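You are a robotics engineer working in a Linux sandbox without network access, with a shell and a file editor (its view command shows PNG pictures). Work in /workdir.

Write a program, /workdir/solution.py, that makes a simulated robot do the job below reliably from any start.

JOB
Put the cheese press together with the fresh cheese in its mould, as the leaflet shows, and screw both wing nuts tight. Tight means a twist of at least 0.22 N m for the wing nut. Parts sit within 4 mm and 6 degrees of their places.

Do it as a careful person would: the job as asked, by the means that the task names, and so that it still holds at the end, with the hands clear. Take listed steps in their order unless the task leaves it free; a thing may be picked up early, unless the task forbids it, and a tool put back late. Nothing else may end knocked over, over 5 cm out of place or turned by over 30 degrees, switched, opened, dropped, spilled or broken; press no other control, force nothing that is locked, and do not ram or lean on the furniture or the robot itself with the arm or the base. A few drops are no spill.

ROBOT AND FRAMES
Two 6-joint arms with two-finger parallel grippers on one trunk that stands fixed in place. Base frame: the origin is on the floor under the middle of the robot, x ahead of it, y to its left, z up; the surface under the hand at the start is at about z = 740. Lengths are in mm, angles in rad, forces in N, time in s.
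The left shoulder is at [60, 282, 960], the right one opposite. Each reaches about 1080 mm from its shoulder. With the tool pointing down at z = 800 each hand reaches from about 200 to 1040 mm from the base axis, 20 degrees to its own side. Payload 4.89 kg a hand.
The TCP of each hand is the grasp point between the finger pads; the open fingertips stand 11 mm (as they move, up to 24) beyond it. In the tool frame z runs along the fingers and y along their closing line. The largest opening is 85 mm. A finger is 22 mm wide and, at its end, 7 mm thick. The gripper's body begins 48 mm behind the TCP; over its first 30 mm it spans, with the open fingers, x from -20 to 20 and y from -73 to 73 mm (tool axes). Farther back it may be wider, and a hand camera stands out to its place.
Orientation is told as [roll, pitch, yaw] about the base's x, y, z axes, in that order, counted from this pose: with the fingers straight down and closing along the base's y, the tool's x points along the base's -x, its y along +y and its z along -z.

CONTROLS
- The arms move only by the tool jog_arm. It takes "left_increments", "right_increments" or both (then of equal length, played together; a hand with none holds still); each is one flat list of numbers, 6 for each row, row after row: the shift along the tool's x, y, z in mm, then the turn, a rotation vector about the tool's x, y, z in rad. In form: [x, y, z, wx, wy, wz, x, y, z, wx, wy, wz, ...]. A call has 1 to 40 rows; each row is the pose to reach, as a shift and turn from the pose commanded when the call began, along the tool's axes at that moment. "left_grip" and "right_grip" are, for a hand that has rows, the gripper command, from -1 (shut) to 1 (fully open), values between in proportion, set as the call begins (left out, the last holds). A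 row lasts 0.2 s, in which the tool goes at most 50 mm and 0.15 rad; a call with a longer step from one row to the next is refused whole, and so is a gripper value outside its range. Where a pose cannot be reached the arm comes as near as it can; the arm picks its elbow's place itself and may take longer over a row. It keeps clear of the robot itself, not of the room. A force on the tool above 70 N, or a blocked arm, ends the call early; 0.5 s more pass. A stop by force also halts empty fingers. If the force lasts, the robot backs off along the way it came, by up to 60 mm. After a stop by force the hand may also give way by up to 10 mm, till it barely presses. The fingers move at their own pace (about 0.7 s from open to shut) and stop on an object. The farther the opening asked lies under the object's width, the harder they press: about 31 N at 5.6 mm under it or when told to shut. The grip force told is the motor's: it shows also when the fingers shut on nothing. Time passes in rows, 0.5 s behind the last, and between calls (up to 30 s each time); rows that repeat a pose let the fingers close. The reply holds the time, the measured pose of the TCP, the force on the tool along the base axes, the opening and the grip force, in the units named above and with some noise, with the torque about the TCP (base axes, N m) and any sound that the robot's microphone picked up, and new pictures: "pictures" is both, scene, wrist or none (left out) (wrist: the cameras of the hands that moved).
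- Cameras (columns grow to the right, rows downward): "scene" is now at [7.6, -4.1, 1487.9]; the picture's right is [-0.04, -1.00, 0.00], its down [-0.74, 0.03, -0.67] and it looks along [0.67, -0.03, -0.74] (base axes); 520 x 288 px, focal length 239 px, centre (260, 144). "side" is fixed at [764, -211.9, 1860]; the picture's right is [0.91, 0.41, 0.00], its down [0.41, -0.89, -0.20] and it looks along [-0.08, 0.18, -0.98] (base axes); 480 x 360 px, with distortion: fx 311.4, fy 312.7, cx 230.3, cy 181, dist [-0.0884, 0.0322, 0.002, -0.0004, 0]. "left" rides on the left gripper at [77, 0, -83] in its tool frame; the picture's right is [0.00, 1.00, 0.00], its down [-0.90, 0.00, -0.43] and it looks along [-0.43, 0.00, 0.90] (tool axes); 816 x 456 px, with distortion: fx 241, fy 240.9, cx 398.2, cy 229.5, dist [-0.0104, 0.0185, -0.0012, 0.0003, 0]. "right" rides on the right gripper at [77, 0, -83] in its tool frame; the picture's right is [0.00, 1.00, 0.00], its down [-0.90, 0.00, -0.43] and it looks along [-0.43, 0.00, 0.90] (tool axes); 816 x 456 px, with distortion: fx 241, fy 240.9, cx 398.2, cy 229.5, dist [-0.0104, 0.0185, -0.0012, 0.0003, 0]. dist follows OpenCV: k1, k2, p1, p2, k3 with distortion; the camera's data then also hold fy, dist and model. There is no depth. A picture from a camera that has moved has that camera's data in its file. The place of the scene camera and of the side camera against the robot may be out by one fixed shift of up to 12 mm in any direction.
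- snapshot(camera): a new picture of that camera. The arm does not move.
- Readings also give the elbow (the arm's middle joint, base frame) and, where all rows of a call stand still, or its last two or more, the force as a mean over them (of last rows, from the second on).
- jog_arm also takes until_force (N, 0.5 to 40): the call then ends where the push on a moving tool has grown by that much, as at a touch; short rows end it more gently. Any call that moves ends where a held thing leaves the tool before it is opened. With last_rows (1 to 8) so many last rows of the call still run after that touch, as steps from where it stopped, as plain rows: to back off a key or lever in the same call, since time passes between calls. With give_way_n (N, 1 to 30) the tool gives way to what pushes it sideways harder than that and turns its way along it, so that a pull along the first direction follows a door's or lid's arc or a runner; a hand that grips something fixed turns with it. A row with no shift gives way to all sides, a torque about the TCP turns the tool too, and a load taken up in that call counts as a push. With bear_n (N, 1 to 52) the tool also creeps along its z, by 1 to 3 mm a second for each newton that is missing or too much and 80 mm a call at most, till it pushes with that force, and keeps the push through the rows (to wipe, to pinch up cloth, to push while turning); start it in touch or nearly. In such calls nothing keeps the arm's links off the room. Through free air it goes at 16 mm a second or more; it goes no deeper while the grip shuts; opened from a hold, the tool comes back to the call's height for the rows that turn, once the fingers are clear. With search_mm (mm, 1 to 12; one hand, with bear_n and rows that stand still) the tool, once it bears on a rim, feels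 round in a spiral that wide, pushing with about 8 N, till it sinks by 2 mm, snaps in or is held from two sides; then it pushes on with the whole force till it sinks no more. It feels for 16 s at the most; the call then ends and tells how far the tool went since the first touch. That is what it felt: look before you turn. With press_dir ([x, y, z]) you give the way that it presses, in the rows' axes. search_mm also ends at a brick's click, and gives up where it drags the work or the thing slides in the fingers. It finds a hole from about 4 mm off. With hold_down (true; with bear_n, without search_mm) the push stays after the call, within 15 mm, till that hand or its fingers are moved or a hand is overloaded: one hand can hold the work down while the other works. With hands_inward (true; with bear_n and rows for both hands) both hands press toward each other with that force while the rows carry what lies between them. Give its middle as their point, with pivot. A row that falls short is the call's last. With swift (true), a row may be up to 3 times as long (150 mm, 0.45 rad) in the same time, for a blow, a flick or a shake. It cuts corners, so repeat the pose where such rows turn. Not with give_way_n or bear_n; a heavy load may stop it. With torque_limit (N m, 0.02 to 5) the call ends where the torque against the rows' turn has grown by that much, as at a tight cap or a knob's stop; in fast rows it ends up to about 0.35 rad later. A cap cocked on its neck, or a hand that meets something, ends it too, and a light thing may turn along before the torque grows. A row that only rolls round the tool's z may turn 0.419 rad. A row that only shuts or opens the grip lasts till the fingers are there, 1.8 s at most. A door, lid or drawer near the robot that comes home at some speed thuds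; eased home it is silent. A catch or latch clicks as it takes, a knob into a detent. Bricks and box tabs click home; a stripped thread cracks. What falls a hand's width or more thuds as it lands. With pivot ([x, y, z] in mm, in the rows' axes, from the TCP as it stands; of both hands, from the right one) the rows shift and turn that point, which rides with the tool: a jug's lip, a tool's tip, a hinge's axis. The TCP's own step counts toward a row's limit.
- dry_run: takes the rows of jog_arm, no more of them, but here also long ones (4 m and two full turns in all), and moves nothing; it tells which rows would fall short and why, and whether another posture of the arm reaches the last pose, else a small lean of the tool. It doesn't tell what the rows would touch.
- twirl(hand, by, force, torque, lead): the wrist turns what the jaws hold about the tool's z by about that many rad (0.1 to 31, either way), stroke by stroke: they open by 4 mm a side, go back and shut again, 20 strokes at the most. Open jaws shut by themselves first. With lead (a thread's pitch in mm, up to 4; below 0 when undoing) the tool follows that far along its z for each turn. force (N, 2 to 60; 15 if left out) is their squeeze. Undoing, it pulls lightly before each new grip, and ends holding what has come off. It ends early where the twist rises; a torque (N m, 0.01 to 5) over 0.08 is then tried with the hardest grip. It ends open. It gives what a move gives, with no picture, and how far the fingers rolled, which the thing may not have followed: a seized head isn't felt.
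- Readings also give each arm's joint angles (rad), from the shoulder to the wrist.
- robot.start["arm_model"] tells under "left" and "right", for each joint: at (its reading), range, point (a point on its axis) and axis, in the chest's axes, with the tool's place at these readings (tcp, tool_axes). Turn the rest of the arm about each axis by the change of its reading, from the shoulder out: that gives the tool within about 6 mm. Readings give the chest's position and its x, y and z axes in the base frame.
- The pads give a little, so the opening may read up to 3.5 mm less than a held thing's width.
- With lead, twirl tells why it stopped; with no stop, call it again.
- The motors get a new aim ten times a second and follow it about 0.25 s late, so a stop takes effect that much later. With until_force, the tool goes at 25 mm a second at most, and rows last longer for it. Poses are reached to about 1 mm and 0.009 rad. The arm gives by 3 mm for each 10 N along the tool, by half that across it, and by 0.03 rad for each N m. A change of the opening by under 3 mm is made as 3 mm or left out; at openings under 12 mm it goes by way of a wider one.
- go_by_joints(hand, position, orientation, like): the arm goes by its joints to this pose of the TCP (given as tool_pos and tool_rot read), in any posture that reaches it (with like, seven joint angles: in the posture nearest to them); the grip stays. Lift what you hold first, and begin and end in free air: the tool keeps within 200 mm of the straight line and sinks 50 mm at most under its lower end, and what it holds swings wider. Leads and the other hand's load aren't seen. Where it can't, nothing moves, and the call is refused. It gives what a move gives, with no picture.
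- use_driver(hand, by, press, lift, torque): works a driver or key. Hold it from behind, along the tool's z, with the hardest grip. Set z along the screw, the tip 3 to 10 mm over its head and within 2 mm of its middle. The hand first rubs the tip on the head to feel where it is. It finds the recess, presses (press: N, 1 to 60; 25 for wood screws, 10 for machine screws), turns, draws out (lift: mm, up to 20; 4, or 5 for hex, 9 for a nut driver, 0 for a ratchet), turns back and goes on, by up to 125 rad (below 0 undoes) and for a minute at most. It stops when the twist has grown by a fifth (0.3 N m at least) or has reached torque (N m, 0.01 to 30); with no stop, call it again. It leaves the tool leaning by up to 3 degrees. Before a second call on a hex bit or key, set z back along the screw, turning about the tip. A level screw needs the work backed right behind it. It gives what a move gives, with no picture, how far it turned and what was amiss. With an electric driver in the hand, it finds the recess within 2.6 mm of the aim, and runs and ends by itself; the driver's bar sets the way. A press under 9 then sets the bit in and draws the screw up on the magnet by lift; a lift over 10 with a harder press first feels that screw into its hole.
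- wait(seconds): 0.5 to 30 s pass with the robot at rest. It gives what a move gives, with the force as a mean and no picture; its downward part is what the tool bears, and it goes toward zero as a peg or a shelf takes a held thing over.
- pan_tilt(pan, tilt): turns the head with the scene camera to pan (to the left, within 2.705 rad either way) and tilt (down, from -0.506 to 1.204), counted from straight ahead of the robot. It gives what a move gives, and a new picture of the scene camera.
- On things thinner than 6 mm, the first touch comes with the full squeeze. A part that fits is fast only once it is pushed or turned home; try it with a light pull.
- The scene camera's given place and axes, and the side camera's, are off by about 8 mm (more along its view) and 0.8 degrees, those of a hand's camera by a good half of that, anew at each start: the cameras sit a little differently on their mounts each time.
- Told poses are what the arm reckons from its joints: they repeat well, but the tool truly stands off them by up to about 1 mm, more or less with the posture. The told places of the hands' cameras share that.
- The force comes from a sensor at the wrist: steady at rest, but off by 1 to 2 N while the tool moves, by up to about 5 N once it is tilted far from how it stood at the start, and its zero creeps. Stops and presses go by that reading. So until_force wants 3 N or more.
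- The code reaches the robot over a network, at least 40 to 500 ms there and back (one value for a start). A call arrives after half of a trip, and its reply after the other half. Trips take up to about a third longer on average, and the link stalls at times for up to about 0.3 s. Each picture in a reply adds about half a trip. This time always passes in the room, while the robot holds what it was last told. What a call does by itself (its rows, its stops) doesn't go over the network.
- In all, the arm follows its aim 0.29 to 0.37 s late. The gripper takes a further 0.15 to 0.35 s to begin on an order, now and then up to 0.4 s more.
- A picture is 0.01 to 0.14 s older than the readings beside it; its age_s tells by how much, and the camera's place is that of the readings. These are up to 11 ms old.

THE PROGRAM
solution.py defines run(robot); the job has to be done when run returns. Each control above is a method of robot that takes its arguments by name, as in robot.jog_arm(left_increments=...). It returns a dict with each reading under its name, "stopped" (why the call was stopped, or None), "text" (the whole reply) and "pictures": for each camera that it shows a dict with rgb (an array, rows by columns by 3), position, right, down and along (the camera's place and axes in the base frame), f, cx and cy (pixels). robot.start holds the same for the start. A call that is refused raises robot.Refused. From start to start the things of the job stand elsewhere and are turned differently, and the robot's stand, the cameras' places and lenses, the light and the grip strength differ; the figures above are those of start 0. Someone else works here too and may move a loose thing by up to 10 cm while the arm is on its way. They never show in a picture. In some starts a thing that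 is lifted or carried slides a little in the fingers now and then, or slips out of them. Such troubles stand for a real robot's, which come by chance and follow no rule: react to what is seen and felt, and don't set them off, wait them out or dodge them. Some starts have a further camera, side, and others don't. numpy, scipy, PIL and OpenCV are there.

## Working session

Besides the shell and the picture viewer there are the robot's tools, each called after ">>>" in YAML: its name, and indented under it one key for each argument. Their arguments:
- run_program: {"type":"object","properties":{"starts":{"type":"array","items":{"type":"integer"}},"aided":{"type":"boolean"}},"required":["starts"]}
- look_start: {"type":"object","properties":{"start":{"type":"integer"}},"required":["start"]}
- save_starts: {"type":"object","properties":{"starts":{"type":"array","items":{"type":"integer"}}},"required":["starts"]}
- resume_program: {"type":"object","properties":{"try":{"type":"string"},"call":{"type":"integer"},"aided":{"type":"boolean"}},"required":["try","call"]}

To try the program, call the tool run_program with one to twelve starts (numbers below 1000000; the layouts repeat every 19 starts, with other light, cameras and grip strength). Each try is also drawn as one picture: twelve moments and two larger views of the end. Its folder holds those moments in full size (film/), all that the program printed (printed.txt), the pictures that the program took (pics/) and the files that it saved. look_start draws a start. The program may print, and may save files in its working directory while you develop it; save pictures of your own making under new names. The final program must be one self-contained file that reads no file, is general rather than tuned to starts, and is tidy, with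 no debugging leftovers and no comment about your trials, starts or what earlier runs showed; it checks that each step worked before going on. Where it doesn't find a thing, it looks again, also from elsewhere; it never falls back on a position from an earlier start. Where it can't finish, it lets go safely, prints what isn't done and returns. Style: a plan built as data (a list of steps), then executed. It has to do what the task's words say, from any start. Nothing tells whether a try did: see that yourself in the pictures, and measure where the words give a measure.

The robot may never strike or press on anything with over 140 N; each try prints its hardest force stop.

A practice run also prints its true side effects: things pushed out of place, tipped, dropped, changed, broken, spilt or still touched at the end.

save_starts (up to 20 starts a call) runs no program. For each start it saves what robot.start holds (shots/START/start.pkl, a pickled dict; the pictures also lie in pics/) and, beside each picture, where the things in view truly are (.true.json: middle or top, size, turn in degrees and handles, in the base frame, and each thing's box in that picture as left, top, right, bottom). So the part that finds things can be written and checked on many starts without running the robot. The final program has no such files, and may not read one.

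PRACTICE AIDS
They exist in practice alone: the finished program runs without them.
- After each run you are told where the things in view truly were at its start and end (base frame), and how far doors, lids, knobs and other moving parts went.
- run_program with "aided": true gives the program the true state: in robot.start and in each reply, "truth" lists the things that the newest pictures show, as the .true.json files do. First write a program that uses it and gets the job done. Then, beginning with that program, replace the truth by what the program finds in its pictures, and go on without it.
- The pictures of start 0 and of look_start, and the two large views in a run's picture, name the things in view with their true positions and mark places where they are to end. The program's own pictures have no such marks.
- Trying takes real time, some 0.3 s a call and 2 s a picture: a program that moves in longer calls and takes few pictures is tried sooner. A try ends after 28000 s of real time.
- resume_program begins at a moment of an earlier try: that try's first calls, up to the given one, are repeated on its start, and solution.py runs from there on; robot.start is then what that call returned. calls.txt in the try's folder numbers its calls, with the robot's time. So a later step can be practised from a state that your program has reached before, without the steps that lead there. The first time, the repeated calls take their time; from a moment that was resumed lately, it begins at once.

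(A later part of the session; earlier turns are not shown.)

```bash
cd /workdir; cat src/d_view.py src/d_w_fit.py src/d_x_find.py
```

```text
# ---------------------------------------------------------------- pictures and cameras

def told_pose(picture):
    """The camera's pose as the robot tells it: x to the picture's right, y down, z ahead."""
    u, _, v = np.linalg.svd(np.array([picture["right"], picture["down"], picture["along"]], float).T)
    return Pose(vec(*picture["position"]), u @ v)


def plan_grid(half, cell):
    """Points of the xy plane round the origin: rows along x, columns along y."""
    xs, ys = (np.arange(-int(h / cell), int(h / cell) + 1) * cell for h in half)
    return np.stack(np.meshgrid(xs, ys, 0.0, indexing="ij"), -1)[:, :, 0]


class View:
    """A picture with the lens and the pose it was taken from."""

    def __init__(self, picture, camera=None, opening=None):
        self.rgb = np.ascontiguousarray(picture["rgb"], np.uint8)
        self.focal = vec(picture["f"], picture.get("fy", picture["f"]))
        self.centre = vec(picture["cx"], picture["cy"])
        self.dist = vec(*picture.get("dist", [0] * 5))
        self.told = told_pose(picture)
        self.camera, self.opening = camera, opening
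        self.load = None  # the thing in the fingers

    @property
    def pose(self):
        return self.told @ self.camera.correction if self.camera else self.told

    @property
    def tool(self):
        return self.told @ self.camera.mount.inv

    def project(self, points):
        """Pixels of points in the base frame; points that the lens can't see land far outside."""
        local = self.pose.inv(points)
        x, y = (local[..., i] / np.maximum(local[..., 2], 1) for i in (0, 1))
        k1, k2, p1, p2, k3 = self.dist
        r2 = np.minimum(x * x + y * y, 5)
        scale = 1 + r2 * (k1 + r2 * (k2 + r2 * k3))
        x, y = x * scale + 2 * p1 * x * y + p2 * (r2 + 2 * x * x), y * scale + 2 * p2 * x * y + p1 * (r2 + 2 * y * y)
        return np.where(local[..., 2:] > 1, np.stack([x, y], -1) * self.focal + self.centre, -1e4).clip(-1e4, 1e4)

    def sight_lines(self, pixels):
        """Unit rays through these pixels, in the camera's own frame."""
        matrix = np.vstack([np.c_[np.diag(self.focal), self.centre], UP])
        flat = cv2.undistortPointsIter(np.reshape(pixels, (-1, 1, 2)).astype(float), matrix, self.dist, None, None, (3, 30, 1e-6))
        return unit(np.c_[flat[:, 0], np.ones(len(flat))])

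    def balanced(self):
        return cv2.GaussianBlur((self.rgb * self.camera.gains).astype(np.float32), (0, 0), 0.6)

    @cached_property
    def hues(self):
        """For each pixel the logarithms of red to green, of blue to green, and of green."""
        r, g, b = cv2.split(np.log(self.balanced() + 4))
        return cv2.merge([r - g, b - g, g])

    @cached_property
    def slopes(self):
        """The products of the colour gradient's parts: xx, xy, yy."""
        x, y = (cv2.Scharr(self.balanced(), cv2.CV_32F, *d, scale=1 / 32) for d in ((1, 0), (0, 1)))
        return cv2.merge([(x * x).mean(2), (x * y).mean(2), (y * y).mean(2)])

    @cached_property
    def unhidden(self):
        return self.open_area()

    def fill(self, mask, points, value):
        """Paints the outline round these points into the mask."""
        points = points[self.pose.inv(points)[:, 2] > 10]
        if len(points) > 2:
            hull = cv2.convexHull(self.project(points).astype(np.float32))
            cv2.fillConvexPoly(mask, np.round(hull * 8).astype(np.int32), value, shift=3)

    def open_area(self, border=2):
        """A mask of the pixels that the hand itself does not cover."""
        mask = np.ones(self.rgb.shape[:2], np.uint8)
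        if self.camera:
            for corners in hand_outlines(self.opening):
                self.fill(mask, self.tool(corners), 0)
        return cv2.erode(mask, np.ones((2 * border + 1,) * 2, np.uint8), borderValue=0)

    def plan_view(self, image, frame, half, cell):
        """The image as seen from above on the xy plane of `frame`: rows along x, columns along y."""
        return cv2.remap(image, self.project(frame(plan_grid(half, cell))).astype(np.float32), None, cv2.INTER_LINEAR)


def hand_outlines(opening):
    """The corners of convex pieces that cover the gripper as its camera sees it, in the tool frame."""
    tip, pad = fingertip(opening), opening / 2
    pieces = [(11, [(pad, tip), (pad + 7, tip), (pad + 13, tip - 38), (pad, tip - 38)]),
              (14, [(pad, tip - 38), (pad + 13, tip - 38), (pad + 32, tip - 47), (pad + 32, tip - 57), (pad, tip - 51)]),
              (20, [(pad + 1, tip - 40), (pad + 14, tip - 41), (30, -75), (5, -75)]),
              (14, [(pad + 32, tip - 49), (72, -85), (45, -85), (pad + 16, tip - 52)])]
    fingers = [np.array([(x, y * side, z) for x in (-half, half) for y, z in outline])
               for half, outline in pieces for side in (-1, 1)]
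    return fingers + [np.vstack([rectangle(20, 30, -PALM), circle(37, -72)])]


class HandCamera:
    """A hand's camera. It never sits exactly where the robot tells, so its true place is worked out from its pictures."""

    def __init__(self, picture, tool):
        self.mount = tool.inv @ told_pose(picture)
        self.correction = Pose(vec(0, 0, 0))
        self.gains = np.ones(3)

    def view(self, picture, opening):
        return View(picture, self, opening)

    def balance(self, views, table):
        """Sets the colour gains that give the mat and its frame their known colours."""
        above = np.array([view.plan_view(view.rgb, table, TABLE_HALF, 5.0) for view in views], float)
        inner = np.zeros(above.shape[1:3], bool)
        inner[7:-7, 7:-7] = True
        red, blue = above[..., 0], above[..., 2]
        mat, frame = above[inner & (blue > 1.2 * red) & (blue > 35)], above[~inner & (red > 1.7 * blue)]
        self.gains = (MAT_COLOUR + FRAME_COLOUR) / (np.median(mat, 0) + np.median(frame, 0))

    def calibrate(self, views):
        """Shifts and turns the camera on its mount till the sight lines to the same spots in different views meet."""
        sift = cv2.SIFT_create(nfeatures=1500, contrastThreshold=0.012, enable_precise_upscale=True)
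        spots = []
        for view in views:
            keys, looks = sift.detectAndCompute(cv2.cvtColor(view.rgb, cv2.COLOR_RGB2GRAY), view.open_area(22))
            spots.append((view.sight_lines([key.pt for key in keys]), looks))
        pairs = []
        for i, j in itertools.combinations(range(len(views)), 2):
            for best, second in cv2.BFMatcher().knnMatch(spots[i][1], spots[j][1], k=2):
                if best.distance < 0.72 * second.distance:
                    pairs.append((i, j, *spots[i][0][best.queryIdx], *spots[j][0][best.trainIdx]))
        pairs = np.reshape(pairs, (-1, 8))
        places, axes = np.array([v.told.p for v in views]), np.array([v.told.R for v in views])

        def misses(x, pairs):
            i, j = pairs[:, :2].astype(int).T
            eyes, turned = places + axes @ x[:3], axes @ turn(x[3:] / 1000)
            a, b = np.einsum("nij,nj->ni", turned[i], pairs[:, 2:5]), np.einsum("nij,nj->ni", turned[j], pairs[:, 5:])
            between, normal = eyes[j] - eyes[i], np.cross(a, b)
            size = np.linalg.norm(normal, axis=1) + 1e-9
            ranges = np.array([(np.cross(between, ray) * normal).sum(1) / size ** 2 for ray in (b, a)])
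            return (normal * between).sum(1) / size / np.hypot(*ranges) * views[0].focal[0], ranges.min(0)

        x = np.zeros(6)
        for limit, scale in ((14, 3), (4, 0.8), (1.5, 0.3)):
            miss, distance = misses(x, pairs)
            good = pairs[(np.abs(miss) < limit) & (distance > 70) & (distance < 1500)]
            if len(good) < 100:
                return False
            x = least_squares(lambda x: np.r_[misses(x, good)[0], x / 50], x, loss="cauchy", f_scale=scale).x
        self.correction = Pose(x[:3], turn(x[3:] / 1000))
        return True


def find_table(views):
    """Roughly where the middle of the blue mat lies, from its border with the wooden frame; None if not in view."""
    cell, half = 5.0, (480, 850)
    x, y, _ = np.moveaxis(plan_grid(TABLE_HALF, cell), -1, 0)
    outside = np.maximum(np.abs(x) - MAT_HALF[0], np.abs(y) - MAT_HALF[1])
    mat, frame = (-20 < outside) & (outside < 0), (0 < outside) & (outside < 20)
    border = (mat / mat.sum() - frame / frame.sum()).astype(np.float32)
    blueness = [np.log((v.rgb[..., 2] + 8.0) / (v.rgb[..., 0] + 8.0)).clip(-0.8, 0.6).astype(np.float32) for v in views]
    best = (0.2, None)
    for yaw in np.radians(np.arange(-15, 15.5)):
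        guess = flat_pose(650, -50, TABLE_Z, yaw)
        above = sum(view.plan_view(image, guess, half, cell) for view, image in zip(views, blueness))
        _, score, _, (j, i) = cv2.minMaxLoc(cv2.matchTemplate(above, border, cv2.TM_CCORR))
        if score > best[0]:
            best = (score, guess @ Pose(vec(i * cell - half[0] - x[0, 0], j * cell - half[1] - y[0, 0], 0)))
    return best[1]


# ---------------------------------------------------------------- fitting a part's shape to pictures

def sample(image, pixels):
    """The image's values at these pixels; 0 outside it."""
    flat = np.asarray(pixels, np.float32).reshape(-1, 2)
    padded = np.resize(flat, (len(flat) // 1000 + 1, 1000, 2))
    values = cv2.remap(image, padded, None, cv2.INTER_LINEAR).reshape(-1, *image.shape[2:])
    return values[:len(flat)].reshape(*pixels.shape[:-1], *image.shape[2:])


def likeness(kind, hues):
    """From 0 to 1: how well these hues (see View.hues) suit the kind's colour."""
    red, blue, red_spread, blue_spread, darkest, brightest = kind.colour
    light = np.minimum(hues[..., 2] - darkest, brightest - hues[..., 2])
    off = ((hues[..., 0] - red) / red_spread) ** 2 + ((hues[..., 1] - blue) / blue_spread) ** 2
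    return (1 / (1 + off * off) * (light / 0.25 + 1).clip(0, 1)).astype(np.float32)


class Outline:
    """Points along the edges of a thing that a view should show, with the way across each edge in the picture."""

    def __init__(self, thing, view, others=(), spacing=2.5):
        kind, pose = thing.kind, thing.pose
        self.view, eye = view, pose.inv(view.pose.p)
        edges = [(m, np.roll(m, -1, 0), np.zeros(len(m))) for m in kind.marks if eye[2] > m[0, 2]]
        for solid in kind.solids:
            a, b = (((eye - solid.starts) * face).sum(1) > 0 for face in (solid.face_a, solid.face_b))
            shown = (a != b) | (a & solid.sharp)
            outward = np.sign(np.cross(solid.starts - eye, solid.ends - eye) @ (eye - solid.corners.mean(0)))
            edges.append((solid.starts[shown], solid.ends[shown], (outward * (a != b))[shown]))
        starts, ends, outward = (np.concatenate(column) for column in zip(*edges))
        lengths = np.linalg.norm(np.cross(unit(starts - eye), unit(ends - eye)), axis=1) * view.focal[0] + 1e-6
        along = np.interp(np.arange(spacing / 2, lengths.sum(), spacing), np.r_[0, lengths.cumsum()], np.arange(len(lengths) + 1))
        edge = along.astype(int)
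        points = starts[edge] + (ends - starts)[edge] * (along - edge)[:, None]
        shown = ~np.any([solid.hides(points, eye) for solid in kind.solids], 0)
        self.expected = int(shown.sum())
        pixels = view.project(pose(points))
        shown &= sample(view.unhidden, pixels) > 0
        for other in (*others, view.load):
            for solid in other.kind.solids if other and other.may_hide(thing, view.pose.p) else ():
                shown[shown] = ~solid.hides(other.pose.inv(pose(points[shown])), other.pose.inv(view.pose.p))
        edge, self.points, self.pixels = edge[shown], pose(points[shown]), pixels[shown]
        way = unit(view.project(self.points + unit(ends - starts)[edge] @ pose.R.T) - self.pixels)
        self.rim = outward[edge] != 0
        self.across = way[:, ::-1] * (1, -1) * np.where(outward[edge] < 0, 1, -1)[:, None]

    def shifts(self, frame):
        """How far the pixels move for each mm along and each rad about the frame's axes: (points, 2, 6)."""
        steps = [axis for axis in frame.R.T] + [np.cross(axis, self.points - frame.p) for axis in frame.R.T]
        return np.stack([(self.view.project(self.points + 0.01 * step) - self.pixels) * 100 for step in steps], -1)

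    def contrast(self, pixels):
        """The colour gradient across the edges, and along them, at pixels of shape (..., points, 2)."""
        xx, xy, yy = np.moveaxis(sample(self.view.slopes, pixels), -1, 0)
        x, y = self.across.T
        across = (x * x * xx + 2 * x * y * xy + y * y * yy).clip(0)
        return np.sqrt(across), np.sqrt((xx + yy - across).clip(0))

    def evidence(self, kind, pixels):
        """For each point how much it looks like an edge, and how well the colours inside and outside of it suit."""
        across, along = self.contrast(pixels)
        inside, outside = (likeness(kind, sample(self.view.hues, pixels + self.across * d)) for d in (-2.0, 2.5))
        return (across - along) / (across + along + 3), np.where(self.rim, inside, 0), np.where(self.rim, outside, 0)


def nudged(pose, frame, step):
    """The pose after a shift along and a turn about the frame's axes."""
    return frame @ Pose(step[:3], turn(step[3:])) @ frame.inv @ pose


def outlines(thing, views, others, spacing=2.5):
    found = (Outline(thing, view, others, spacing) for view in views)
    return [outline for outline in found if len(outline.points) >= max(8, 0.2 * outline.expected)]


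def search(thing, views, reach, axes=np.eye(3), others=()):
    """The thing at the best of a grid of poses, out to `reach` (3 shifts along and 3 turns about the axes)."""
    frame = Pose(thing.centre, axes)
    lines = outlines(thing, views, others, max(3.0, min(thing.kind.half) / 5))
    if not lines:
        return thing
    shifts = [line.shifts(frame) for line in lines]
    pixels_moved = np.sqrt((np.concatenate(shifts) ** 2).sum(1).mean(0)) * reach
    cell = max(1.3, (np.prod(2 * pixels_moved[pixels_moved > 1]) / 1500) ** (1 / max(1, (pixels_moved > 1).sum())))
    grid = np.array(list(itertools.product(*(np.linspace(-r, r, 2 * int(n) + 1) if n >= 1 else [0.0]
                                             for r, n in zip(reach, pixels_moved / cell + 0.5)))))
    score = 0
    for line, shift in zip(lines, shifts):
        edge, inside, outside = line.evidence(thing.kind, line.pixels + np.einsum("pij,gj->gpi", shift, grid))
        score += (edge + 0.5 * (inside - outside)).sum(1)
    return replace(thing, pose=nudged(thing.pose, frame, grid[np.argmax(score)]))


def refine(thing, views, doubt, axes=np.eye(3), others=(), prior=None):
    """The thing with its edges drawn onto those of the pictures; `doubt` is how far off its prior pose may be."""
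    free, prior = np.flatnonzero(doubt), prior or thing.pose
    for width in (3.0, 2.0, 1.5, 1.5):
        frame = Pose(thing.centre, axes)
        rows, misses, weights = [], [], []
        for line in outlines(thing, views, others):
            offsets = np.arange(-width - 0.5, width + 0.51, 0.5)
            strength = line.contrast(line.pixels + offsets[:, None, None] * line.across)[0]
            peaks = (strength[1:-1] >= strength[:-2]) & (strength[1:-1] > strength[2:])
            best = (peaks * strength[1:-1] / (1 + (offsets[1:-1, None] / width) ** 2)).argmax(0) + 1
            a, b, c = (np.take_along_axis(strength, best[None] + k, 0)[0] for k in (-1, 0, 1))
            misses.append(offsets[best] + (0.25 * (c - a) / np.maximum(2 * b - a - c, 1e-6)).clip(-0.25, 0.25))
            weights.append(peaks.any(0) * b * b / (b * b + 25) / (1 + len(b) / 60))
            rows.append(np.einsum("pi,pij->pj", line.across, line.shifts(frame))[:, free])
        if not rows:
            break
        rows, misses, weights = (np.concatenate(x) for x in (rows, misses, weights))
        back = np.r_[prior(thing.kind.middle) - frame.p, rotvec(prior.R @ thing.pose.R.T)].reshape(2, 3) @ axes
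        pull, step = np.diag(np.asarray(doubt, float)[free] ** -2), np.zeros(6)
        for _ in range(5):
            w = weights / (1 + ((misses - rows @ step[free]) / (0.35 * width)) ** 2)
            step[free] = np.linalg.solve((rows.T * w) @ rows + pull, (rows.T * w) @ misses + pull @ back.ravel()[free])
        thing = replace(thing, pose=nudged(thing.pose, frame, step))
    return thing


def match(thing, views, others=()):
    """From 0 to about 1: how well the pictures bear the thing out. None if they can't show it."""
    lines = outlines(thing, views, others)
    if not lines:
        return None
    edge, inside, outside = (np.concatenate(x) for x in zip(*(line.evidence(thing.kind, line.pixels) for line in lines)))
    rim = np.concatenate([line.rim for line in lines])
    if rim.sum() < 5:
        return None
    return max(0.0, edge[rim].mean()) * math.sqrt(max(0.0, (inside - outside / 2)[rim].mean())) / 0.7


# ---------------------------------------------------------------- finding things on the table

SURE = 0.42  # the least match that counts as seen


def rests(kind, tipped):
    """The ways a thing may rest (pitch, height of what is under it); with `tipped`, also those after a fall."""
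    ways = [(0, 0)]
    if kind is CHEESE:
        ways += [(0, BOARD.height), (rad(18), 0)]
    if kind is NUT or tipped and kind in (MOULD, CHEESE, PUSHER, SPACER, SPRING, COLLAR):
        ways += [(PI / 2, 0)]
    return ways


def best_views(thing, views, others, count=4):
    """The views that show the most of the thing."""
    if len(views) <= count:
        return views
    shown = [len(Outline(thing, view, others, 4.0).points) for view in views]
    return [views[i] for i in np.argsort(shown)[::-1][:count]]


def settle(thing, views, others=(), reach=7.0):
    """A thing at rest, fitted to the views from a pose that is about right; and how well it then matches."""
    kind, lying = thing.kind, thing.pose.lean > 0.15
    views = best_views(thing, views, others)
    spin = min(0.2, 1.2 * reach / kind.radius) if kind.symmetry or lying else 0
    doubt, axes = vec(reach, reach, 0, 0, 0, spin), np.eye(3)
    thing = search(thing, views, doubt, others=others)
    if len(views) > 1:
        doubt[2:5] = (2, 0.1, 0.1) if kind is CHEESE else (1, 0, 0)
    if kind is NUT and lying:
        axes = turn(UP * math.atan2(*thing.pose.R[1::-1, 2]))
        doubt[3] = 0.25
    thing = refine(thing, views, doubt, axes, others)
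    return thing, match(thing, views, others) or 0.0


def fit_held(thing, view):
    """A thing in the fingers, fitted to the view from the pose in which it was taken; it may have slid since."""
    axes = turn(UP * stance_of(view.tool)[3])
    spin = 0.02 if thing.kind.symmetry else 0
    steady = refine(thing, [view], vec(1.5, 0.8, 0.6, 0.02, 0.03, spin), axes)
    slid = search(thing, [view], vec(6, 0, 8, 0, 0.25, 0), axes)
    slid = refine(slid, [view], vec(3, 0.8, 5, 0.02, 0.15, spin), axes, prior=thing.pose)
    return slid if (match(slid, [view]) or 0) > 1.15 * (match(steady, [view]) or 0) + 0.03 else steady


def colour_map(kind, views, world, frame, half, cell):
    """From -1 to 1 for each cell of a level plane: whether it has the kind's colour, where nothing known explains it."""
    total = weight = 0
    for view in views:
        ground = MAT_HALF - 2 if kind in (BASE, BAR, BOARD) else TABLE_HALF + 5
        usable = np.zeros_like(view.unhidden)
        for y in np.arange(-0.9, 1, 0.2):
            view.fill(usable, world.table(rectangle(ground[0], ground[1] / 10, 0) + (0, y * ground[1], 0)), 1)
        for thing in world.things:
            for solid in thing.kind.solids:
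                view.fill(usable, thing.pose(solid.corners), 0)
        usable = cv2.erode(usable & view.unhidden, np.ones((3, 3), np.uint8)).astype(np.float32)
        seen = view.plan_view(cv2.merge([usable * (2 * likeness(kind, view.hues) - 1), usable]), frame, half, cell)
        xs, ys = ((np.arange(n) - n // 2) * cell - eye for n, eye in zip(seen.shape[:2], frame.inv(view.pose.p)))
        nearness = (500.0 ** 2 / (xs[:, None] ** 2 + ys ** 2 + frame.inv(view.pose.p)[2] ** 2)) ** 2
        total, weight = total + seen[..., 0] * nearness, weight + seen[..., 1] * nearness
    return (total / (weight + 0.15)).astype(np.float32)


def footprint(kind, pose, cell):
    """A filter that answers to the kind's outline, seen from above, amid other colours."""
    size = int((kind.radius + kind.height / 2 + 14) / cell)
    inside = np.zeros((2 * size + 1,) * 2, np.uint8)
    for solid in kind.solids:
        cv2.fillConvexPoly(inside, cv2.convexHull(np.round(pose(solid.corners)[:, 1::-1] / cell + size).astype(np.int32)), 1)
    away = cv2.distanceTransform(1 - inside, cv2.DIST_L2, 3) * cell
    around = (away > 3) & (away < 13)
    return (inside / inside.sum() - 0.6 * around / around.sum()).astype(np.float32)


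def detect(kind, views, world, count=1, tipped=False, near=None):
    """Up to `count` things of the kind that the views show and the world doesn't hold yet; `near` narrows the search."""
    cell = 4.0 if kind.radius > 50 else 2.0
    frame, half = world.table, TABLE_HALF + 20
    if near is not None:
        frame, half = Pose(vec(*near[:2], frame.p[2]), frame.R), vec(150, 150) + kind.radius
    stacked = world.every(CHEESE if kind is BOARD else BOARD)
    spots = frame(plan_grid(half, cell) + UP * 15)
    taken = gaps(spots, 0.8 * min(kind.half), world.blocks(stacked, table=False), 1) < 0
    guesses = []
    for pitch, under in rests(kind, tipped):
        rest = kind.resting(pitch, under)
        colours = colour_map(kind, views, world, frame.moved(rest(kind.middle)), half, cell)
        period = 2 * PI if pitch else kind.symmetry
        for yaw in np.arange(0, period or 1e-3, min(0.52, 9 / kind.radius) if kind is not CHEESE else 0.79):
            pose = flat_pose(0, 0, 0, yaw) @ rest
            score = cv2.filter2D(colours, -1, footprint(kind, pose, cell), borderType=cv2.BORDER_CONSTANT)
            score[taken] = -1
            for _ in range(count + (2 if period else 7)):
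                _, top, _, (j, i) = cv2.minMaxLoc(score)
                cv2.circle(score, (j, i), int(max(20, min(kind.half)) / cell), -1, -1)
                guesses.append((top, frame @ pose.moved(vec(i - score.shape[0] // 2, j - score.shape[1] // 2, 0) * cell)))
    guesses = sorted((guess for guess in guesses if guess[0] > 0.1), key=lambda guess: -guess[0])
    tried = []
    for _, pose in guesses:
        guess = Thing(kind, pose)
        rivals = sum(np.linalg.norm(guess.centre - thing.centre) < 25 for thing, _ in tried)
        if rivals < (12 if kind is CHEESE else 7) and len(tried) < 16 + 10 * count:
            tried.append(settle(guess, views, world.things, max(7.0, kind.height / 3.5)))
    found = []
    for thing, quality in sorted(tried, key=lambda pair: -pair[1]):
        if quality > SURE and not any(thing.overlaps(other) for other in found + world.things if other not in stacked):
            found.append(thing)
    return found[:count]


def fit_table(views, table):
    mat = search(Thing(MAT, table), views, vec(24, 24, 0, 0, 0, 0.03))
    return refine(mat, views, vec(20, 20, 3, 0, 0, 0.03)).pose


def find_leaflet(views, table):
    """The leaflet leans toward the back wall, somewhere over the table's right half."""
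    guesses = (Thing(LEAFLET, table @ flat_pose(x, y, 0)) for x in range(-70, 91, 40) for y in (-315, -275))
    fits = [settle(search(guess, best_views(guess, views, ()), vec(22, 22, 0, 0, 0, 0.05)), views) for guess in guesses]
    return max(fits, key=lambda pair: pair[1])
```

```bash
cd /workdir; cat src/e_hand.py src/f_grip.py
```

```text
# ---------------------------------------------------------------- moving a hand

BEYOND_REACH = -1000.0  # counts as the clearance of a stance that the arm can't take


class Dropped(Trouble):
    """The held thing has left the fingers."""


class Hand:
    """One arm: moves it by stances (x, y, z, yaw, tilt), clear of all that is known, and looks through its camera."""

    MARGIN = 18.0

    def __init__(self, robot, side, world):
        self.robot, self.side, self.world = robot, side, world
        self.outward = 1 if side == "left" else -1
        self.other = None
        self.reading = robot.start
        self.aim = self.measured
        self.q = wound(side, stance_of(self.aim))
        self.opening = FULL_OPENING
        self.camera = HandCamera(robot.start["pictures"][side], self.aim)
        self.home = None     # where it waits while the other hand works
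        self.thing = None    # what it holds,
        self.grip = None     # by which grip,
        self.gripped = None  # that thing's pose in the tool frame as it was taken,
        self.hold = None     # and as it was last seen

    # readings

    def read(self, name):
        return self.reading[f"{self.side}_{name}"]

    @property
    def measured(self):
        return Pose(vec(*self.read("tool_pos")), Rotation.from_euler("xyz", self.read("tool_rot")).as_matrix() @ TOOL_DOWN)

    @property
    def width(self):
        return self.read("gripper_width")

    def look(self):
        """A new view; it also tells how the held thing now sits in the fingers."""
        view = self.camera.view(self.robot.snapshot(camera=self.side)["pictures"][self.side], self.width)
        if self.thing:
            view.load = fit_held(Thing(self.thing.kind, view.tool @ self.gripped), view)
            self.hold = view.tool.inv @ view.load.pose
        return view

    # keeping clear

    def clearance(self, stances, opening=None, without=(), load=None, table=True):
        """The least gap of arm, hand and load (a thing and its hold) at each stance."""
        stances = np.atleast_2d(stances)
        joints, arm, arm_radii = arm_posture(self.side, stances)
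        balls = hand_balls(self.opening if opening is None else opening)
        if load:
            carried = load[0].kind.balls()
            balls = np.vstack([balls, np.c_[load[1](carried[:, :3]), carried[:, 3]]])
        hand = np.einsum("nij,kj->nki", tool_axes(stances[:, 3], stances[:, 4]), balls[:, :3]) + stances[:, None, :3]
        blocks = self.world.blocks(without, table) + self.other.outline()
        gap = gaps(np.concatenate([arm, hand], 1), np.r_[arm_radii, balls[:, 3]], blocks, far=2 * self.MARGIN).min(1)
        return np.where(within_reach(joints), gap, BEYOND_REACH)

    def outline(self):
        """This arm at rest, as an obstacle to the other one."""
        q = self.q if self.home is None else self.home
        _, centres, radii = arm_posture(self.side, q[None])
        balls = [*zip(centres[0, ::2], radii[::2] + 15), (tool_pose(q)(UP * -40), 85), (tool_pose(q)(UP * -130), 105)]
        return [drum(r, (c[2] - r, c[2] + r), *c[:2]) for c, r in balls]

    def find_way(self, goal, lowest):
        """A path that keeps as low as what lies under it allows, and between its ends no lower than `lowest`."""
        load = self.thing and (self.thing, self.hold)
        ends = self.clearance([self.q, goal], load=load)
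        if ends[1] == BEYOND_REACH:
            raise Trouble("that place is out of reach")

        def clear(path):
            steps = subdivide(path, 8, 0.05)
            away = np.linalg.norm((steps[:, None] - [self.q, goal]) * (1, 1, 1, 60, 200), axis=2)
            needed = np.minimum(np.minimum(ends, 6) - 1.5 + (away - 25).clip(0) / 12, self.MARGIN / 2).min(1)
            return (self.clearance(steps, load=load) >= needed).all()

        if np.linalg.norm((goal - self.q)[:2]) < 25 and clear([self.q, goal]):
            return [goal]
        chance = np.random.default_rng(0)
        for attempt in range(40):
            between = []
            for share in np.linspace(0, 1, min(2, (attempt + 7) // 8) + 2)[1:-1]:
                q = self.q + (goal - self.q) * (share + chance.uniform(-0.5, 0.5, 5)).clip(0, 1)
                between.append(vec(*(q[:2] + chance.normal(0, 30 + 3 * attempt, 2)), 0, q[3], q[4] * chance.random()))
            route = subdivide(np.array([self.q, *between, goal]) * (1, 1, 0, 1, 1), 18, 0.1)
            heights = lowest + np.arange(0, max(1160 - lowest, 60), 20.0)
            grid = route[:, None] + heights[:, None] * (0, 0, 1, 0, 0)
            free = self.clearance(grid.reshape(-1, 5), load=load).reshape(len(route), -1)
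            free = free >= np.minimum(self.MARGIN, free.max(1, keepdims=True) - 1)
            floor = heights[free.argmax(1)]
            floor[[0, -1]] = np.maximum(floor[[0, -1]], (self.q[2], goal[2]))
            apart = np.abs(np.arange(len(route))[:, None] - np.arange(len(route)))
            for profile in ((floor - 30 * (apart - 1).clip(0)).max(1), np.full(len(route), floor.max())):
                path = [self.q, *(route + profile[:, None] * (0, 0, 1, 0, 0)), goal]
                if clear(path):
                    return path[1:]
        raise Trouble("no clear way there")

    # moving

    def jog(self, poses, opening=None, **options):
        """One call of the arm through these poses; keeps count of what it has been told."""
        rows = [self.aim.inv @ pose for pose in poses]
        options[f"{self.side}_increments"] = [float(v) for row in rows for v in (*row.p, *rotvec(row.R))]
        if opening is not None:
            self.opening = float(np.clip(opening, 0, FULL_OPENING))
            options[f"{self.side}_grip"] = 2 * self.opening / FULL_OPENING - 1
        self.reading = self.robot.jog_arm(**options)
        stopped, start, now = self.reading["stopped"], self.aim, self.measured
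        if stopped and "row's line" in stopped:
            way = unit(poses[-1].p - start.p)
            self.aim = Pose(start.p + way * ((now.p - start.p) @ way), poses[-1].R)
        elif stopped or {"bear_n", "give_way_n"} & set(options):
            self.aim = now
        else:
            self.aim = poses[-1]
        self.q = wound(self.side, stance_of(self.aim))
        if stopped and "left the tool" in stopped:
            raise Dropped("it has slipped out of the fingers")
        return stopped

    def move(self, *stances, step=36.0, angle=0.135, rest=0, **options):
        """Goes through the stances in straight lines. Returns why it stopped short, if it did."""
        rows = subdivide([self.q, *stances], step, angle)[1:]
        rows = np.vstack([rows] + [rows[-1:]] * rest)
        while len(rows):
            turned = np.linalg.norm(rows[:40, 3:] - self.q[3:], axis=1)
            count = int(np.argmax(np.r_[turned > 3.0, True]))
            stopped = self.jog([tool_pose(q) for q in rows[:count]], **options)
            if stopped:
                return stopped
            rows = rows[count:]
        return None

    def go(self, *stances, **options):
        """A move through free air, which has to arrive. What it falls short by is allowed for in the next one."""
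        stopped = self.move(*stances, **options)
        miss = self.aim.inv @ self.measured
        if stopped or np.linalg.norm(miss.p) > 6 or np.linalg.norm(rotvec(miss.R)) > 0.06:
            self.aim = self.measured
            self.q = wound(self.side, stance_of(self.aim))
            raise Trouble(f"the {self.side} arm did not get there ({stopped})")
        self.aim = self.aim @ Pose(miss.p / 2, turn(rotvec(miss.R) / 2))

    def travel(self, goal, lowest=TABLE_Z + 90):
        path = self.find_way(wound(self.side, goal), lowest)
        self.go(*thinned([self.q, *path]), rest=1, step=26.0 if self.thing else 36.0)

    def park(self):
        if self.home is None:
            places = np.array([(x, y * self.outward, 1130, 0, 0) for x in (360, 420) for y in range(430, 229, -50)], float)
            self.home = places[self.clearance(places, FULL_OPENING).clip(max=30).argmax()]
        if np.abs((self.q - self.home) * (1, 1, 1, 50, 50)).max() > 4:
            self.travel(self.home)

    def set_opening(self, opening):
        self.jog([self.aim], opening)

    def near(self, q):
        """The stance with its yaw counted from the present one."""
        return vec(*q[:3], self.q[3] + wrap(q[3] - self.q[3]), q[4])


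def thinned(path):
    """The corners of a path, without its start and the points that lie on a straight stretch."""
    path = np.array(path)
    path = path[np.r_[True, np.abs(np.diff(path, axis=0)).max(1) > 1e-6]]
    ways = unit(np.diff(path, axis=0) * (1, 1, 1, 200, 200))
    return [*path[1:-1][(ways[:-1] * ways[1:]).sum(1) < 0.9999], path[-1]]


# ---------------------------------------------------------------- choosing how to take a part and how to set it down

PAD = 11.0  # half the width of a finger
TILTS = (0, 0.2, -0.2, 0.4, -0.35, 0.6)
TILTS_WHEN_LYING = (0, 0.35, -0.35, 0.7, -0.7, 0.87)
TILT_RANGE = (-0.73, 0.9)


@dataclass(frozen=True)
class Grip:
    width: float            # of what lies between the pads
    level: float            # how far over the part's bottom the fingertips stay
    spare: float = 16.0     # the fingers open wider by this much to go round the part,
    slack: float = 9.0      # and by this much to let it go;
    squeeze: float = 10.0   # to hold it they are told to shut by this much,
    give: float = 3.5       # and may then read this much less
    spots: tuple = ((0, 0, 0),)  # where on the part the hand takes it: x, y and its yaw


GRIPS = {
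    BASE: Grip(65, 33, spots=((0, 60, PI / 2), (0, -60, PI / 2))),  # across two of its pins
    TRAY: Grip(2.7, 9, spare=18, slack=12, give=1.5, spots=((0, 54.5, 0), (0, -54.5, 0))),
    STRAINER: Grip(77, 8, spare=8, slack=8),
    MOULD: Grip(68, 44),
    CHEESE: Grip(57, 26, slack=2.5, squeeze=1.7),
    FOLLOWER: Grip(18, 22, slack=8),
    PUSHER: Grip(40, 28),
    BAR: Grip(36, 4, spots=((15, 0, 0),)),
    SPACER: Grip(26, 5),
    SPRING: Grip(19, 20),
    COLLAR: Grip(26, 1.8),
    NUT: Grip(43, 7, spare=13),
}
NUT_END_ON = Grip(24, 1.5, spare=14, squeeze=20, give=12)


def ways_to_grip(kind, lying):
    """Grips, each with the tool's pose in the part's frame."""
    grip = GRIPS[kind]
    if lying:
        rest, tilts = kind.resting(PI / 2), TILTS_WHEN_LYING
        across = replace(grip, level=max(1.5, kind.half[0] - 14))
        ways = [(across, (max(0, 16 - kind.height / 2), 0, yaw)) for yaw in (0, PI)]
        ways += [(NUT_END_ON, (0, 0, yaw)) for yaw in (PI / 2, -PI / 2) if kind is NUT]
    else:
        rest, tilts = Pose(vec(0, 0, 0)), TILTS
        ways = [(grip, spot) for spot in grip.spots]
    for (grip, (x, y, yaw)), tilt in itertools.product(ways, tilts):
        R = tool_axes(yaw, tilt)
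        tips = vec(x, y, grip.level + PAD * abs(math.sin(tilt))) - heading(yaw) * 8 * math.sin(tilt)
        yield grip, rest.inv @ Pose(tips - R[:, 2] * fingertip(grip.width), R)


def lies(pose):
    return pose.lean > 1.0


def alike(kind, pose, any_turn=False):
    """The poses that the part could as well be said to have, each with its y axis level."""
    if pose.lean > 0.08:
        R, turns = turn(UP * math.atan2(*pose.R[1::-1, 2])) @ turn((0, pose.lean, 0)), (0,) if lies(pose) else (0, PI)
    elif kind.symmetry and not any_turn:
        R, turns = turn(UP * pose.yaw), np.arange(0, 2 * PI - 0.01, kind.symmetry)
    else:
        R, turns = np.eye(3), np.arange(24) * PI / 12
    centred = Pose(pose(kind.middle), R)
    return [centred @ flat_pose(*-kind.middle, angle) for angle in turns]


@dataclass
class Move:
    """How a hand takes a thing to a goal."""
    hand: Hand
    grip: Grip
    tool: Pose  # in the thing's frame
    pick: np.ndarray
    place: np.ndarray
    goal: Pose
    merit: float


def merits(hand, stances, opening, without, needed=2.0, headroom=50.0, sweep=0.0):
    """How good each stance is: its room, also on the way down to it and while rolling on by `sweep`, less its awkwardness.

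    It has to be within reach up to `headroom` higher."""
    low, high = (-0.01, 0.01) if sweep else TILT_RANGE
    room = np.where((low < stances[:, 4]) & (stances[:, 4] < high), 30.0, -1.0)
    shifts = [(rise, 0) for rise in (0, headroom, 18, 45, 75, 110, 150)] + [(-30, -roll) for roll in np.arange(0, sweep, 0.26)]
    for rise, roll in shifts:
        fine = room > needed
        if fine.any():
            gap = hand.clearance(stances[fine] + (0, 0, rise, roll, 0), opening, without, table=rise > 0)
            room[fine] = np.minimum(room[fine], np.where((gap == BEYOND_REACH) & (rise > headroom), 20, gap))
    joints = arm_posture(hand.side, stances)[0]
    to_limit = np.minimum(joints - JOINT_RANGE[:, 0], JOINT_RANGE[:, 1] - joints).min(1)
    return np.where(room > needed, 8 * to_limit.clip(0, 0.6) - 100 / room.clip(1) - 10 * np.abs(stances[:, 4]), -np.inf)


def best_move(hands, thing, goal, needed, **demands):
    """The roomiest way for one of the hands to take the thing to the goal, or None."""
    kind, world, moves = thing.kind, hands[0].world, []
    starts, ends = alike(kind, thing.pose), alike(kind, goal, any_turn=kind is NUT)
    for hand, (grip, tool) in itertools.product(hands, ways_to_grip(kind, lies(thing.pose))):
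        if abs((ends[0] @ tool).R[2, 1]) > 0.1:
            continue
        picks, places = (np.array([stance_of(pose @ tool) for pose in poses]) for poses in (starts, ends))
        at_pick = merits(hand, picks, grip.width + grip.spare, [thing, *world.under(thing.pose, kind)], needed)
        if np.isfinite(at_pick).any():
            at_place = merits(hand, places, grip.width + grip.slack, [thing, *world.under(goal, kind)], needed, **demands)
            merit = at_pick[:, None] + at_place - 0.5 * np.abs(wrap(picks[:, None, 3] - places[:, 3])) - 6 * (grip is NUT_END_ON)
            i, j = np.unravel_index(merit.argmax(), merit.shape)
            moves.append(Move(hand, grip, tool, picks[i], places[j], goal, merit[i, j]))
    return max((move for move in moves if np.isfinite(move.merit)), key=lambda move: move.merit, default=None)


def free_spots(hands, thing):
    """Places on the mat with room for the thing and a hand over it, the nearest first and none too close to another."""
    world = hands[0].world
    spots = world.table(plan_grid(MAT_HALF - thing.kind.radius - 10, 20.0)).reshape(-1, 3)
    room = np.min([gaps(spots + UP * z, thing.kind.radius, world.blocks([thing], table=False)) for z in (5, 60, 120)], 0)
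    spots, room = spots[room > 22], room[room > 22]
    overs = [np.c_[spots + UP * 80, np.full((len(spots), 2), (yaw, 0))] for yaw in (0, PI / 2, -PI / 2)]
    usable = np.any([hand.clearance(over, without=[thing]) > 15 for hand in hands for over in overs], 0)
    cost = np.where(usable, np.linalg.norm(spots - thing.centre, axis=1) - 2 * room, np.inf)
    while np.isfinite(cost).any():
        spot = spots[cost.argmin()]
        cost[np.linalg.norm(spots - spot, axis=1) < 55] = np.inf
        yield spot


def plan_move(hands, thing, seat, needed, detours=2, **demands):
    """The move to the seat; if there is none, the first of some moves by way of free spots that lead there."""
    direct = None if lies(thing.pose) else best_move(hands, thing, seat, needed, **demands)
    if direct or not detours:
        return direct
    spots = list(itertools.islice(free_spots(hands, thing), 25 if detours > 1 else 3))
    stops = [(Pose(spot), 0) for spot in spots]
    if lies(thing.pose) and detours > 1:
        rest = thing.kind.resting(PI / 2)
        stops[4:4] = [(flat_pose(*spot, yaw) @ rest, 1) for spot in spots[:6] for yaw in (PI, PI / 2, -PI / 2, 0)]
    for goal, more in stops:
        move = best_move(hands, thing, goal, needed)
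        if move:
            was, thing.pose = thing.pose, tool_pose(move.place) @ move.tool.inv
            onward = plan_move(hands, thing, seat, needed, more, **demands)
            thing.pose = was
            if onward:
                return move
    return None


def stance_for(goal, kind, hold, planned):
    """The stance near the planned one that brings a part with this hold upright to the goal."""
    if lies(goal):
        return planned
    yaw = (tool_pose(planned) @ hold).yaw
    if kind in (TRAY, BAR):
        yaw += wrap(goal.yaw - yaw, kind.symmetry)
    _, _, _, yaw, tilt = stance_of(flat_pose(*goal.p, yaw) @ hold.inv)
    return vec(*(goal.p - tool_axes(yaw, tilt) @ hold.p), planned[3] + wrap(yaw - planned[3]), tilt)
```

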